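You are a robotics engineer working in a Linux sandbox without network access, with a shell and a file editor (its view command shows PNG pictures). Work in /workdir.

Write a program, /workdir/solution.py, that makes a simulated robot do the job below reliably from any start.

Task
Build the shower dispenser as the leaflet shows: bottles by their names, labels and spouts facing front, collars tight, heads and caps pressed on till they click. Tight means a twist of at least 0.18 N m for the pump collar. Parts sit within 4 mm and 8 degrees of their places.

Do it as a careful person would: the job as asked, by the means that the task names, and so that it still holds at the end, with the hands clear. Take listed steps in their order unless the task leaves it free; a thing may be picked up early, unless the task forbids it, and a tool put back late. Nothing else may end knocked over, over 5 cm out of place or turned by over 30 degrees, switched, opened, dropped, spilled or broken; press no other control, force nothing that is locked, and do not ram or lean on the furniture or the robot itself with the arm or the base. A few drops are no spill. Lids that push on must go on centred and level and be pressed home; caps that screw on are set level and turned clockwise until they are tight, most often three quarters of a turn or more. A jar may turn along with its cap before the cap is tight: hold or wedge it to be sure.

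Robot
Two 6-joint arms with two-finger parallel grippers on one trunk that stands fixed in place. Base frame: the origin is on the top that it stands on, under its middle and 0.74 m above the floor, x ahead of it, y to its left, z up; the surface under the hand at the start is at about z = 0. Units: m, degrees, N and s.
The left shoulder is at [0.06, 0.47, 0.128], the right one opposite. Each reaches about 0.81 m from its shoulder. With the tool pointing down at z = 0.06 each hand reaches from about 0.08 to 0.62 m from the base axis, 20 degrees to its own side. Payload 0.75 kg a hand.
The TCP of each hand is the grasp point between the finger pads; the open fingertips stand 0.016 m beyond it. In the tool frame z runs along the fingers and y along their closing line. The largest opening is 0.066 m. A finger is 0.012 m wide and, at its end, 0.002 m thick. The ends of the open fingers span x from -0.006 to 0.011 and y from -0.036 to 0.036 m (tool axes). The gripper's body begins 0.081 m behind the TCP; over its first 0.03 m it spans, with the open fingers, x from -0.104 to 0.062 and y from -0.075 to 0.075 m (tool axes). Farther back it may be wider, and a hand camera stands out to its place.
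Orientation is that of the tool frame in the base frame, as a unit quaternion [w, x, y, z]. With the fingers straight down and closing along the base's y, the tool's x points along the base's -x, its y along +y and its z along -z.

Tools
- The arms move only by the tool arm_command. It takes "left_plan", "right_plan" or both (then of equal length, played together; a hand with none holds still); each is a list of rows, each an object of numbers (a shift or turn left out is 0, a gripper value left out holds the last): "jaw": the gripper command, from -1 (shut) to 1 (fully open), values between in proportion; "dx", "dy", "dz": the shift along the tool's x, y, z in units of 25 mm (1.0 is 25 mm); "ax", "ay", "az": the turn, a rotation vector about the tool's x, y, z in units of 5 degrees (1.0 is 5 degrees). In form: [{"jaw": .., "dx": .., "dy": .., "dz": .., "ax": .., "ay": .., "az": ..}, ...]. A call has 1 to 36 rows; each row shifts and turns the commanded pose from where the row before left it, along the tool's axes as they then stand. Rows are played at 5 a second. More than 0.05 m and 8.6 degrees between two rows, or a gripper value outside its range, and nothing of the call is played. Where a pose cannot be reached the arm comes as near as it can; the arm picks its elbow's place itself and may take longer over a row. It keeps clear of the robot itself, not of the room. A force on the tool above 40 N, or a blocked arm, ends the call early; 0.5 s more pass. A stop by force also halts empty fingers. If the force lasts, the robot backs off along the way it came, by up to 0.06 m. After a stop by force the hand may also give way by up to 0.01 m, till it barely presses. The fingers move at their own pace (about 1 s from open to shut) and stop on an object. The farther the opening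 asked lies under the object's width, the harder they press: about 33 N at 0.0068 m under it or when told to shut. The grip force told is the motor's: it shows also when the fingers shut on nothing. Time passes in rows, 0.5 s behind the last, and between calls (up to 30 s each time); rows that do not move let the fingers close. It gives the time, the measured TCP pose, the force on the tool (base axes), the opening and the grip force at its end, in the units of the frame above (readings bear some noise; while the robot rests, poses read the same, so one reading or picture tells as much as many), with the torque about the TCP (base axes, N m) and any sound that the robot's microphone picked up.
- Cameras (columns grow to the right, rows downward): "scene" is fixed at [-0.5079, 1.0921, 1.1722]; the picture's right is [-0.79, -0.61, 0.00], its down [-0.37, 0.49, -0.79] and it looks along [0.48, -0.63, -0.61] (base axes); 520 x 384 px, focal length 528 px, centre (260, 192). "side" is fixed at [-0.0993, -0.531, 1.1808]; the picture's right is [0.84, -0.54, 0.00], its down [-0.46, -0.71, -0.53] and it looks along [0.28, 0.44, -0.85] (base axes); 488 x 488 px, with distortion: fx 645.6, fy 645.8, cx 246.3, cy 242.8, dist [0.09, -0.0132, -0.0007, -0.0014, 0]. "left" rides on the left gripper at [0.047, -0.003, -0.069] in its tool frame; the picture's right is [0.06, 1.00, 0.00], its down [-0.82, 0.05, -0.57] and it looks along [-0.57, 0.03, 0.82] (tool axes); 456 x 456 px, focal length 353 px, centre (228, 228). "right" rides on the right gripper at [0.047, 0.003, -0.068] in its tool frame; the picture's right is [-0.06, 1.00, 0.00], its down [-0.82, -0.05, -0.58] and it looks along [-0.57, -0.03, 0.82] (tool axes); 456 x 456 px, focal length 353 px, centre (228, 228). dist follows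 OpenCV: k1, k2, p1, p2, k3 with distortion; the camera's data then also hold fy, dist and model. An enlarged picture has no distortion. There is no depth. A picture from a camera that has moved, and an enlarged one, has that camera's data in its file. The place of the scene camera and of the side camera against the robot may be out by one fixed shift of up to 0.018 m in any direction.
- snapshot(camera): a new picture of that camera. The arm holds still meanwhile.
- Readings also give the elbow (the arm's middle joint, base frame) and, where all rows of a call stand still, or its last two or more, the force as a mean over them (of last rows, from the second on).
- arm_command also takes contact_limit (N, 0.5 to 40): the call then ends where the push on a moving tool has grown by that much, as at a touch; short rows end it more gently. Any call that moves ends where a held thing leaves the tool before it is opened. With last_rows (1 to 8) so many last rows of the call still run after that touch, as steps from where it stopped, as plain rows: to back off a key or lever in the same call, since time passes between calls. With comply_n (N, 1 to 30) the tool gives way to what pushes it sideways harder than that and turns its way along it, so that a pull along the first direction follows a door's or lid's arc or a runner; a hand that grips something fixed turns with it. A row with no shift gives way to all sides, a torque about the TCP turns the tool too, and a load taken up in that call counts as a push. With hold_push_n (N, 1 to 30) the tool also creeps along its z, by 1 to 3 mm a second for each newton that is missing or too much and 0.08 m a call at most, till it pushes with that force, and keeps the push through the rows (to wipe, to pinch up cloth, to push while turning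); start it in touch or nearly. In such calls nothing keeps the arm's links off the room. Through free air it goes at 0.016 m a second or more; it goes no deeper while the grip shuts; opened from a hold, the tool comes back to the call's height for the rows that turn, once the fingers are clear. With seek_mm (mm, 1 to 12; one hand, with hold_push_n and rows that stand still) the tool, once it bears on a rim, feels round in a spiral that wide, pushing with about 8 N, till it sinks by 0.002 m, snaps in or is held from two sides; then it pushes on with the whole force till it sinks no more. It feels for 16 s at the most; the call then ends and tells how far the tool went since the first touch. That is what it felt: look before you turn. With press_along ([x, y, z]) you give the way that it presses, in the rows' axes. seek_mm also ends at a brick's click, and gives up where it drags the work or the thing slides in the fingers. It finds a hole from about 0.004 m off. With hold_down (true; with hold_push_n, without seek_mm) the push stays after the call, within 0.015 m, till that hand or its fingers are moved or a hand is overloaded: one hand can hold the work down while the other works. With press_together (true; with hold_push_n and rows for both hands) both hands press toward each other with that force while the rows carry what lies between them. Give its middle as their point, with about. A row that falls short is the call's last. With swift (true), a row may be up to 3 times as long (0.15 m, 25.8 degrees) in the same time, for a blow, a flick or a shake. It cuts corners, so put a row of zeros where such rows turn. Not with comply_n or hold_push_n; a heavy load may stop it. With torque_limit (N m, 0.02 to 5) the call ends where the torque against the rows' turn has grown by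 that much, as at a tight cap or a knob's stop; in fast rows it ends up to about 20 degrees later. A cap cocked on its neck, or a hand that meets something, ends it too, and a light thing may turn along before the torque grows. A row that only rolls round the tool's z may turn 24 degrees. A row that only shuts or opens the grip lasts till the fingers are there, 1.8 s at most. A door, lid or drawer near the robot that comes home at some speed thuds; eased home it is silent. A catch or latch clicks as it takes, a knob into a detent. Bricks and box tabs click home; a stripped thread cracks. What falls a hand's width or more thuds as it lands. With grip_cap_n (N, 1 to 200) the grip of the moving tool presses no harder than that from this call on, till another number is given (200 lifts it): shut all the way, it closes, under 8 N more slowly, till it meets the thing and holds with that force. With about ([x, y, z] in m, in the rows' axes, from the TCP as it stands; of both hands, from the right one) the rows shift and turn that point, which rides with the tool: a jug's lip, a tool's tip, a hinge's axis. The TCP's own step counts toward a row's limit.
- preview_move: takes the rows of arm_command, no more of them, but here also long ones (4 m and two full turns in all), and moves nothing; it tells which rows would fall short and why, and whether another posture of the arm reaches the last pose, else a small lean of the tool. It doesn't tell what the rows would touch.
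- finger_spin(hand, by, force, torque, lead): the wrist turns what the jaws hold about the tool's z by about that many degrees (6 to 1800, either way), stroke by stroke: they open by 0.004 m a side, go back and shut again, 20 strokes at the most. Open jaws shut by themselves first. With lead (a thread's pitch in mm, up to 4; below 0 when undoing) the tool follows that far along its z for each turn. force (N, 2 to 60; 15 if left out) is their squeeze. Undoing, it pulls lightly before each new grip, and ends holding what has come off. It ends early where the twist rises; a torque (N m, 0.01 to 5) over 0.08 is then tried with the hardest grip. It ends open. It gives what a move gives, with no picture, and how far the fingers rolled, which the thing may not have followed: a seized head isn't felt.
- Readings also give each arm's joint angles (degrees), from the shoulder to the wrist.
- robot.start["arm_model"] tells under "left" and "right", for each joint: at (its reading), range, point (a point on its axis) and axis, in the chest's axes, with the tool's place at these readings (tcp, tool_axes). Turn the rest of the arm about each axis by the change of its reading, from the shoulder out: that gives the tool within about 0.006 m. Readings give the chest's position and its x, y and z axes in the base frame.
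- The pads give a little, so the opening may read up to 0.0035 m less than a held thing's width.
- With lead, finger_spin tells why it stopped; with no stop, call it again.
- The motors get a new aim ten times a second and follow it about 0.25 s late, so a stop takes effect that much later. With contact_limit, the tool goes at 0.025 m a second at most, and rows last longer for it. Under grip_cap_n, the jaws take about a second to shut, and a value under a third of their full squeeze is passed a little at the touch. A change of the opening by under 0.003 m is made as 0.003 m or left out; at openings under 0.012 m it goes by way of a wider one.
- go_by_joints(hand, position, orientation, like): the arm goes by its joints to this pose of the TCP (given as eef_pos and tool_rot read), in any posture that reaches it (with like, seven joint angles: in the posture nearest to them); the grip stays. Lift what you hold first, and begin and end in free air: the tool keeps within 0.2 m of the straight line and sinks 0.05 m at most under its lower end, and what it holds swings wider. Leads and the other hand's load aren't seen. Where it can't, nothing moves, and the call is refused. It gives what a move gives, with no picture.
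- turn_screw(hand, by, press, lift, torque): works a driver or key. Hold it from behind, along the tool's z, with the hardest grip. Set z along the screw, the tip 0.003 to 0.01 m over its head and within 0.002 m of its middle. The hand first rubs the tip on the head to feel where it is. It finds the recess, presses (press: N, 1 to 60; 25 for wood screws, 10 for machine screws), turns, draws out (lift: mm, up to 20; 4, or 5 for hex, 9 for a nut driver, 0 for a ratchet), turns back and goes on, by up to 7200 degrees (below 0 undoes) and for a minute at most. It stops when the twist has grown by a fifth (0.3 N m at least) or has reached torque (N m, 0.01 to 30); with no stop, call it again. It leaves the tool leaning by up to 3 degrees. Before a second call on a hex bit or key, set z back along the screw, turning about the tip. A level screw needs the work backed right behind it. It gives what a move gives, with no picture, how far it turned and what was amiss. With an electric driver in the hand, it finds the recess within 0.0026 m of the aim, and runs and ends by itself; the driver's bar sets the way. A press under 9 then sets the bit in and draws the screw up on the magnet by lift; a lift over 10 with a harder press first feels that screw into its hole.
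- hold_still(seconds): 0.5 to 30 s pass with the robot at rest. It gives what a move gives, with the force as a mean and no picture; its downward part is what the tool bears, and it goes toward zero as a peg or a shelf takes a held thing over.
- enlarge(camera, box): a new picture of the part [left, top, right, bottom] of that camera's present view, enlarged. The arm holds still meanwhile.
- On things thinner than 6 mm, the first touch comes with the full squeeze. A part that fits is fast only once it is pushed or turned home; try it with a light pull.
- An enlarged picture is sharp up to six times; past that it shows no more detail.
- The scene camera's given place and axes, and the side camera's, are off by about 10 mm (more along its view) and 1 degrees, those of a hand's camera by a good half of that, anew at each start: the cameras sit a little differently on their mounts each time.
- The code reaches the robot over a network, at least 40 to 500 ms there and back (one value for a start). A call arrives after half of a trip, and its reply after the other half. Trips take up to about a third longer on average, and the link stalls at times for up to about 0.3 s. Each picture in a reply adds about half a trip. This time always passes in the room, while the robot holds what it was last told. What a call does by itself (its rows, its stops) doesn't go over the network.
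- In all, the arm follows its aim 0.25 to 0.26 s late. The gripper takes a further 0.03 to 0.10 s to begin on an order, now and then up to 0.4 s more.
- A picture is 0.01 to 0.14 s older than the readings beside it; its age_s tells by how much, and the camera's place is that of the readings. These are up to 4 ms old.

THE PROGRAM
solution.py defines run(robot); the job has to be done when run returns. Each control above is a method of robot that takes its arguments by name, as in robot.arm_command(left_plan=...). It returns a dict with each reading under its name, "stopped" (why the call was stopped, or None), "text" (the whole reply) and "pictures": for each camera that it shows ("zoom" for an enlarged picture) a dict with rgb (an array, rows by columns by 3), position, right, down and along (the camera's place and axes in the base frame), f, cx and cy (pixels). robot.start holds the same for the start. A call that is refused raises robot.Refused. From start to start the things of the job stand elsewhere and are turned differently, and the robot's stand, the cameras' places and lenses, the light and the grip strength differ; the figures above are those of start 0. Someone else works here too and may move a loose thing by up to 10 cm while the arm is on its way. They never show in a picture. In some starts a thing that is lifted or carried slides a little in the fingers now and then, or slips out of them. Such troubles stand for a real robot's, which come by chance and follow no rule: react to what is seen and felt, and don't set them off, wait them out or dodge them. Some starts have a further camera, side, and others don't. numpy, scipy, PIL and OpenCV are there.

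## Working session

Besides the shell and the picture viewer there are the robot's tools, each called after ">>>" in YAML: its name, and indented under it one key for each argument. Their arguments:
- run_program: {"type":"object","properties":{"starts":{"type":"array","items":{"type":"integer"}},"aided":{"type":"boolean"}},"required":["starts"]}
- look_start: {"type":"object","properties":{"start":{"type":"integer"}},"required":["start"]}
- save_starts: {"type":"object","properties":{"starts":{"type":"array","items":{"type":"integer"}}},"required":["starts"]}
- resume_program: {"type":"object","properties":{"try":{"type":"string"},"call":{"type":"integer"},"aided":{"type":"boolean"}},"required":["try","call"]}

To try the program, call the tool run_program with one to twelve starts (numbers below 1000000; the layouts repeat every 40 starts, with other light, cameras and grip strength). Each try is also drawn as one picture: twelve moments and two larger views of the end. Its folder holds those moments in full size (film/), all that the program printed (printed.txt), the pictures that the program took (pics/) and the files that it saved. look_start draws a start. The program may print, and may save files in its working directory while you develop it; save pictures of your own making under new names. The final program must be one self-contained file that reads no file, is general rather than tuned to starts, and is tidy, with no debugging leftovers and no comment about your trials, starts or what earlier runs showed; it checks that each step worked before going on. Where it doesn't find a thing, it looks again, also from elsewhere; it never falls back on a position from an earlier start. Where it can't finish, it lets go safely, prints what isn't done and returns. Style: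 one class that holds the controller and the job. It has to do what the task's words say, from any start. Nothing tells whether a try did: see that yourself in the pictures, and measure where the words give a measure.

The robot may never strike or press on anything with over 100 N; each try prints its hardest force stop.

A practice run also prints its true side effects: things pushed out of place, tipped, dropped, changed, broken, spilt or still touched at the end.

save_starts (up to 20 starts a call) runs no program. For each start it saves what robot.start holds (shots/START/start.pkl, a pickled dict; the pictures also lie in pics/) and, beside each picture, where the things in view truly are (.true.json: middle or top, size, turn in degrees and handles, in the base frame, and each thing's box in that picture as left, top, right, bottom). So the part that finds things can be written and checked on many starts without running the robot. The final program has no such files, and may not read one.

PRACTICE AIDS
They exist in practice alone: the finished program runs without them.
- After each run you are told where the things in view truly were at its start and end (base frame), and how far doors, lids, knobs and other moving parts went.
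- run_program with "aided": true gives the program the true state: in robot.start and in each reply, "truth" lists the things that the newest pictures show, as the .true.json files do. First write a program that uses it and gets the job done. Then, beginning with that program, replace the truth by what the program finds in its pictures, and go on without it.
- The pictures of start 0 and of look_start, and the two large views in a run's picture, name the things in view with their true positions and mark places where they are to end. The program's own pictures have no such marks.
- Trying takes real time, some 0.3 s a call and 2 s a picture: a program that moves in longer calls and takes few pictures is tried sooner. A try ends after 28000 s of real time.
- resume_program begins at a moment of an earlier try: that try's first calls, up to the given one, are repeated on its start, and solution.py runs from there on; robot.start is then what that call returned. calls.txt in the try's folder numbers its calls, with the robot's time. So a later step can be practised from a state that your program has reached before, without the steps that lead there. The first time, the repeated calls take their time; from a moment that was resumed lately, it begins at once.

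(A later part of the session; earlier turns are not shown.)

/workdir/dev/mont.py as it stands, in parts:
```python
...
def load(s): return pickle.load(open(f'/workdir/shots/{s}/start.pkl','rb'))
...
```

>>> run_program:
  starts: [1,2,7,16,23,30]
  aided: true

```text
start 1: the program ran to its end; ended at 82 s after 62 calls; force stops 0; side effects: none; picture: runs/008_start1/film.png
truly, at the start (base frame, m): lock bar middle [0.198, 0.236, 0.004], turned -102.0 degrees; drip grid middle [0.051, 0.223, 0.007], turned -77.0 degrees; shampoo dispenser bottle middle [0.304, 0.199, 0.056], turned 89.0 degrees; soap pump middle [0.38, -0.314, 0.074], turned -87.0 degrees; conditioner dispenser bottle middle [0.401, 0.252, 0.056], turned -5.0 degrees; soap pump middle [0.383, -0.364, 0.074], turned -87.0 degrees; shower gel dispenser bottle middle [0.321, 0.123, 0.056], turned -110.0 degrees; soap pump middle [0.385, -0.414, 0.074], turned -87.0 degrees; pump collar middle [0.257, -0.312, 0.008], turned -71.0 degrees; pump head middle [0.095, -0.275, 0.009], turned -112.0 degrees; pump collar middle [0.296, -0.376, 0.008], turned -103.0 degrees; pump head middle [0.171, -0.286, 0.009], turned -85.0 degrees; pump collar middle [0.247, -0.46, 0.008], turned -118.0 degrees; pump head middle [0.189, -0.365, 0.009], turned 144.0 degrees; lock cap middle [0.11, -0.068, 0.008], turned -63.0 degrees; lock cap middle [0.07, -0.157, 0.008], turned -33.0 degrees
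truly, at the end (base frame, m): lock bar middle [0.198, 0.236, 0.004], turned -102.0 degrees; drip grid middle [0.051, 0.223, 0.007], turned -77.0 degrees; shampoo dispenser bottle middle [0.304, 0.199, 0.056], turned 89.0 degrees; soap pump middle [0.38, -0.314, 0.074], turned -87.0 degrees; conditioner dispenser bottle middle [0.401, 0.252, 0.056], turned -5.0 degrees; soap pump middle [0.383, -0.364, 0.074], turned -87.0 degrees; shower gel dispenser bottle middle [0.321, 0.123, 0.056], turned -110.0 degrees; soap pump middle [0.385, -0.414, 0.074], turned -87.0 degrees; pump collar middle [0.257, -0.312, 0.008], turned -71.0 degrees; pump head middle [0.095, -0.275, 0.009], turned -112.0 degrees; pump collar middle [0.296, -0.376, 0.008], turned -103.0 degrees; pump head middle [0.171, -0.286, 0.009], turned -85.0 degrees; pump collar middle [0.247, -0.46, 0.008], turned -118.0 degrees; pump head middle [0.189, -0.365, 0.009], turned 144.0 degrees; lock cap middle [0.11, -0.068, 0.008], turned -63.0 degrees; lock cap middle [0.07, -0.157, 0.008], turned -33.0 degrees
left [ 0.246 -0.102  0.02 ]
right [ 0.23 -0.11  0.02]

start 2: the program ran to its end; ended at 85 s after 62 calls; force stops 0; side effects: none; picture: runs/008_start2/film.png
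truly, at the start (base frame, m): lock bar middle [0.475, 0.168, 0.004], turned -96.0 degrees; drip grid middle [0.231, 0.382, 0.007], turned -138.0 degrees; shampoo dispenser bottle middle [0.41, 0.371, 0.056], turned -85.0 degrees; soap pump middle [0.439, -0.088, 0.074], turned -78.0 degrees; conditioner dispenser bottle middle [0.445, 0.456, 0.056], turned -1.0 degrees; soap pump middle [0.449, -0.137, 0.074], turned -78.0 degrees; shower gel dispenser bottle middle [0.25, 0.248, 0.056], turned -118.0 degrees; soap pump middle [0.459, -0.186, 0.074], turned -78.0 degrees; pump collar middle [0.288, -0.129, 0.008], turned 75.0 degrees; pump head middle [0.159, -0.051, 0.009], turned -125.0 degrees; pump collar middle [0.357, -0.186, 0.008], turned -16.0 degrees; pump head middle [0.165, -0.178, 0.009], turned -110.0 degrees; pump collar middle [0.387, -0.265, 0.008], turned -92.0 degrees; pump head middle [0.302, -0.317, 0.009], turned -107.0 degrees; lock cap middle [0.087, 0.078, 0.008], turned 103.0 degrees; lock cap middle [0.155, 0.065, 0.008], turned 11.0 degrees
truly, at the end (base frame, m): lock bar middle [0.475, 0.168, 0.004], turned -96.0 degrees; drip grid middle [0.231, 0.382, 0.007], turned -138.0 degrees; shampoo dispenser bottle middle [0.41, 0.371, 0.056], turned -85.0 degrees; soap pump middle [0.439, -0.088, 0.074], turned -78.0 degrees; conditioner dispenser bottle middle [0.445, 0.456, 0.056], turned -1.0 degrees; soap pump middle [0.449, -0.137, 0.074], turned -78.0 degrees; shower gel dispenser bottle middle [0.25, 0.248, 0.056], turned -118.0 degrees; soap pump middle [0.459, -0.186, 0.074], turned -78.0 degrees; pump collar middle [0.288, -0.129, 0.008], turned 75.0 degrees; pump head middle [0.159, -0.051, 0.009], turned -125.0 degrees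; pump collar middle [0.357, -0.186, 0.008], turned -16.0 degrees; pump head middle [0.165, -0.178, 0.009], turned -110.0 degrees; pump collar middle [0.387, -0.265, 0.008], turned -92.0 degrees; pump head middle [0.302, -0.317, 0.009], turned -107.0 degrees; lock cap middle [0.087, 0.078, 0.008], turned 103.0 degrees; lock cap middle [0.155, 0.065, 0.008], turned 11.0 degrees
left [0.262 0.058 0.02 ]
right [0.262 0.054 0.02 ]

start 7: the program ran to its end; ended at 92 s after 62 calls; force stops 0; side effects: none; picture: runs/008_start7/film.png
truly, at the start (base frame, m): lock bar middle [0.194, 0.254, 0.004], turned -62.0 degrees; drip grid middle [0.11, 0.084, 0.007], turned 4.0 degrees; shampoo dispenser bottle middle [0.484, 0.205, 0.056], turned -107.0 degrees; soap pump middle [0.416, -0.199, 0.074], turned -59.0 degrees; conditioner dispenser bottle middle [0.377, 0.426, 0.056], turned -139.0 degrees; soap pump middle [0.442, -0.242, 0.074], turned -59.0 degrees; shower gel dispenser bottle middle [0.467, -0.038, 0.056], turned 56.0 degrees; soap pump middle [0.468, -0.285, 0.074], turned -59.0 degrees; pump collar middle [0.297, -0.224, 0.008], turned -108.0 degrees; pump head middle [0.143, -0.2, 0.009], turned 125.0 degrees; pump collar middle [0.299, -0.284, 0.008], turned -91.0 degrees; pump head middle [0.216, -0.226, 0.009], turned -84.0 degrees; pump collar middle [0.318, -0.394, 0.008], turned -82.0 degrees; pump head middle [0.097, -0.339, 0.009], turned -95.0 degrees; lock cap middle [0.097, -0.014, 0.008], turned 131.0 degrees; lock cap middle [0.184, -0.081, 0.008], turned 33.0 degrees
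truly, at the end (base frame, m): lock bar middle [0.194, 0.254, 0.004], turned -62.0 degrees; drip grid middle [0.11, 0.084, 0.007], turned 4.0 degrees; shampoo dispenser bottle middle [0.484, 0.205, 0.056], turned -107.0 degrees; soap pump middle [0.416, -0.199, 0.074], turned -59.0 degrees; conditioner dispenser bottle middle [0.377, 0.426, 0.056], turned -139.0 degrees; soap pump middle [0.442, -0.242, 0.074], turned -59.0 degrees; shower gel dispenser bottle middle [0.467, -0.038, 0.056], turned 56.0 degrees; soap pump middle [0.468, -0.285, 0.074], turned -59.0 degrees; pump collar middle [0.297, -0.224, 0.008], turned -108.0 degrees; pump head middle [0.143, -0.2, 0.009], turned 125.0 degrees; pump collar middle [0.299, -0.284, 0.008], turned -91.0 degrees; pump head middle [0.216, -0.226, 0.009], turned -84.0 degrees; pump collar middle [0.318, -0.394, 0.008], turned -82.0 degrees; pump head middle [0.097, -0.339, 0.009], turned -95.0 degrees; lock cap middle [0.097, -0.014, 0.008], turned 131.0 degrees; lock cap middle [0.184, -0.081, 0.008], turned 33.0 degrees
left [ 0.258 -0.03   0.02 ]
right [ 0.254 -0.05   0.02 ]

start 16: the program ran to its end; ended at 84 s after 62 calls; force stops 0; side effects: none; picture: runs/008_start16/film.png
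truly, at the start (base frame, m): lock bar middle [0.257, 0.389, 0.004], turned -91.0 degrees; drip grid middle [-0.002, 0.287, 0.007], turned -171.0 degrees; shampoo dispenser bottle middle [0.342, 0.41, 0.056], turned -59.0 degrees; soap pump middle [0.445, -0.114, 0.074], turned -94.0 degrees; conditioner dispenser bottle middle [0.471, 0.477, 0.056], turned -151.0 degrees; soap pump middle [0.441, -0.164, 0.074], turned -94.0 degrees; shower gel dispenser bottle middle [0.37, 0.293, 0.056], turned -76.0 degrees; soap pump middle [0.437, -0.214, 0.074], turned -94.0 degrees; pump collar middle [0.322, -0.063, 0.008], turned -67.0 degrees; pump head middle [0.178, -0.071, 0.009], turned -99.0 degrees; pump collar middle [0.304, -0.134, 0.008], turned 135.0 degrees; pump head middle [0.091, -0.076, 0.009], turned -125.0 degrees; pump collar middle [0.239, -0.16, 0.008], turned -102.0 degrees; pump head middle [0.241, -0.217, 0.009], turned -95.0 degrees; lock cap middle [0.17, 0.259, 0.008], turned 123.0 degrees; lock cap middle [0.107, 0.049, 0.008], turned -116.0 degrees
truly, at the end (base frame, m): lock bar middle [0.257, 0.389, 0.004], turned -91.0 degrees; drip grid middle [-0.002, 0.287, 0.007], turned -171.0 degrees; shampoo dispenser bottle middle [0.342, 0.41, 0.056], turned -59.0 degrees; soap pump middle [0.445, -0.114, 0.074], turned -94.0 degrees; conditioner dispenser bottle middle [0.471, 0.477, 0.056], turned -151.0 degrees; soap pump middle [0.441, -0.164, 0.074], turned -94.0 degrees; shower gel dispenser bottle middle [0.37, 0.293, 0.056], turned -76.0 degrees; soap pump middle [0.437, -0.214, 0.074], turned -94.0 degrees; pump collar middle [0.322, -0.063, 0.008], turned -67.0 degrees; pump head middle [0.178, -0.071, 0.009], turned -99.0 degrees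; pump collar middle [0.304, -0.134, 0.008], turned 135.0 degrees; pump head middle [0.091, -0.076, 0.009], turned -125.0 degrees; pump collar middle [0.239, -0.16, 0.008], turned -102.0 degrees; pump head middle [0.241, -0.217, 0.009], turned -95.0 degrees; lock cap middle [0.17, 0.259, 0.008], turned 123.0 degrees; lock cap middle [0.107, 0.049, 0.008], turned -116.0 degrees
left [ 0.498 -0.154  0.02 ]
right [0.21  0.098 0.02 ]

start 23: the program ran to its end; ended at 107 s after 62 calls; force stops 0; side effects: none; picture: runs/008_start23/film.png
truly, at the start (base frame, m): lock bar middle [0.475, 0.378, 0.004], turned 92.0 degrees; drip grid middle [0.068, 0.235, 0.007], turned -121.0 degrees; shampoo dispenser bottle middle [0.283, 0.369, 0.056], turned -94.0 degrees; soap pump middle [0.413, -0.061, 0.074], turned -80.0 degrees; conditioner dispenser bottle middle [0.354, 0.605, 0.056], turned 159.0 degrees; soap pump middle [0.422, -0.11, 0.074], turned -80.0 degrees; shower gel dispenser bottle middle [0.382, 0.255, 0.056], turned -91.0 degrees; soap pump middle [0.43, -0.159, 0.074], turned -80.0 degrees; pump collar middle [0.409, 0.042, 0.008], turned -78.0 degrees; pump head middle [0.133, -0.03, 0.009], turned -95.0 degrees; pump collar middle [0.321, -0.11, 0.008], turned -103.0 degrees; pump head middle [0.206, -0.115, 0.009], turned -61.0 degrees; pump collar middle [0.321, -0.172, 0.008], turned -75.0 degrees; pump head middle [0.109, -0.152, 0.009], turned -93.0 degrees; lock cap middle [0.155, 0.216, 0.008], turned -94.0 degrees; lock cap middle [0.131, 0.059, 0.008], turned 88.0 degrees
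truly, at the end (base frame, m): lock bar middle [0.475, 0.378, 0.004], turned 92.0 degrees; drip grid middle [0.068, 0.235, 0.007], turned -121.0 degrees; shampoo dispenser bottle middle [0.283, 0.369, 0.056], turned -94.0 degrees; soap pump middle [0.413, -0.061, 0.074], turned -80.0 degrees; conditioner dispenser bottle middle [0.354, 0.605, 0.056], turned 159.0 degrees; soap pump middle [0.422, -0.11, 0.074], turned -80.0 degrees; shower gel dispenser bottle middle [0.382, 0.255, 0.056], turned -91.0 degrees; soap pump middle [0.43, -0.159, 0.074], turned -80.0 degrees; pump collar middle [0.409, 0.042, 0.008], turned -78.0 degrees; pump head middle [0.133, -0.03, 0.009], turned -95.0 degrees; pump collar middle [0.321, -0.11, 0.008], turned -103.0 degrees; pump head middle [0.206, -0.115, 0.009], turned -61.0 degrees; pump collar middle [0.321, -0.172, 0.008], turned -75.0 degrees; pump head middle [0.109, -0.152, 0.009], turned -93.0 degrees; lock cap middle [0.155, 0.216, 0.008], turned -94.0 degrees; lock cap middle [0.131, 0.059, 0.008], turned 88.0 degrees
left [0.282 0.15  0.02 ]
right [0.29  0.118 0.02 ]

start 30: the program ran to its end; ended at 90 s after 62 calls; force stops 0; side effects: none; picture: runs/008_start30/film.png
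truly, at the start (base frame, m): lock bar middle [0.369, 0.433, 0.004], turned 177.0 degrees; drip grid middle [0.079, 0.174, 0.007], turned -77.0 degrees; shampoo dispenser bottle middle [0.313, 0.341, 0.056], turned 69.0 degrees; soap pump middle [0.487, -0.121, 0.074], turned -91.0 degrees; conditioner dispenser bottle middle [0.364, 0.532, 0.056], turned -149.0 degrees; soap pump middle [0.486, -0.171, 0.074], turned -91.0 degrees; shower gel dispenser bottle middle [0.399, 0.116, 0.056], turned -52.0 degrees; soap pump middle [0.485, -0.221, 0.074], turned -91.0 degrees; pump collar middle [0.381, -0.155, 0.008], turned -128.0 degrees; pump head middle [0.14, -0.097, 0.009], turned -85.0 degrees; pump collar middle [0.354, -0.215, 0.008], turned -62.0 degrees; pump head middle [0.273, -0.205, 0.009], turned -80.0 degrees; pump collar middle [0.284, -0.305, 0.008], turned -98.0 degrees; pump head middle [0.132, -0.304, 0.009], turned -109.0 degrees; lock cap middle [0.161, 0.059, 0.008], turned -108.0 degrees; lock cap middle [0.184, 0.12, 0.008], turned -105.0 degrees
truly, at the end (base frame, m): lock bar middle [0.369, 0.433, 0.004], turned 177.0 degrees; drip grid middle [0.079, 0.174, 0.007], turned -77.0 degrees; shampoo dispenser bottle middle [0.313, 0.341, 0.056], turned 69.0 degrees; soap pump middle [0.487, -0.121, 0.074], turned -91.0 degrees; conditioner dispenser bottle middle [0.364, 0.532, 0.056], turned -149.0 degrees; soap pump middle [0.486, -0.171, 0.074], turned -91.0 degrees; shower gel dispenser bottle middle [0.399, 0.116, 0.056], turned -52.0 degrees; soap pump middle [0.485, -0.221, 0.074], turned -91.0 degrees; pump collar middle [0.381, -0.155, 0.008], turned -128.0 degrees; pump head middle [0.14, -0.097, 0.009], turned -85.0 degrees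; pump collar middle [0.354, -0.215, 0.008], turned -62.0 degrees; pump head middle [0.273, -0.205, 0.009], turned -80.0 degrees; pump collar middle [0.284, -0.305, 0.008], turned -98.0 degrees; pump head middle [0.132, -0.304, 0.009], turned -109.0 degrees; lock cap middle [0.161, 0.059, 0.008], turned -108.0 degrees; lock cap middle [0.184, 0.12, 0.008], turned -105.0 degrees
left [0.27  0.074 0.02 ]
right [0.282 0.038 0.02 ]
```

```bash
cd /workdir; python3 - <<'E'
import pickle,cv2,numpy as np
rows=[]
for s,h in((1,'left'),(1,'right'),(16,'left'),(23,'left'),(7,'right')):
    L=[e for e in pickle.load(open(f'runs/008_start{s}/log.pkl','rb')) if e['tag']=='survey' and e['cam']==h]
    rows.append(np.hstack([cv2.resize(e['pic']['rgb'],(340,340),interpolation=cv2.INTER_AREA) for e in L]))
cv2.imwrite('view/a.png',np.vstack(rows)[...,::-1])
E
```

```text
(no output)
```

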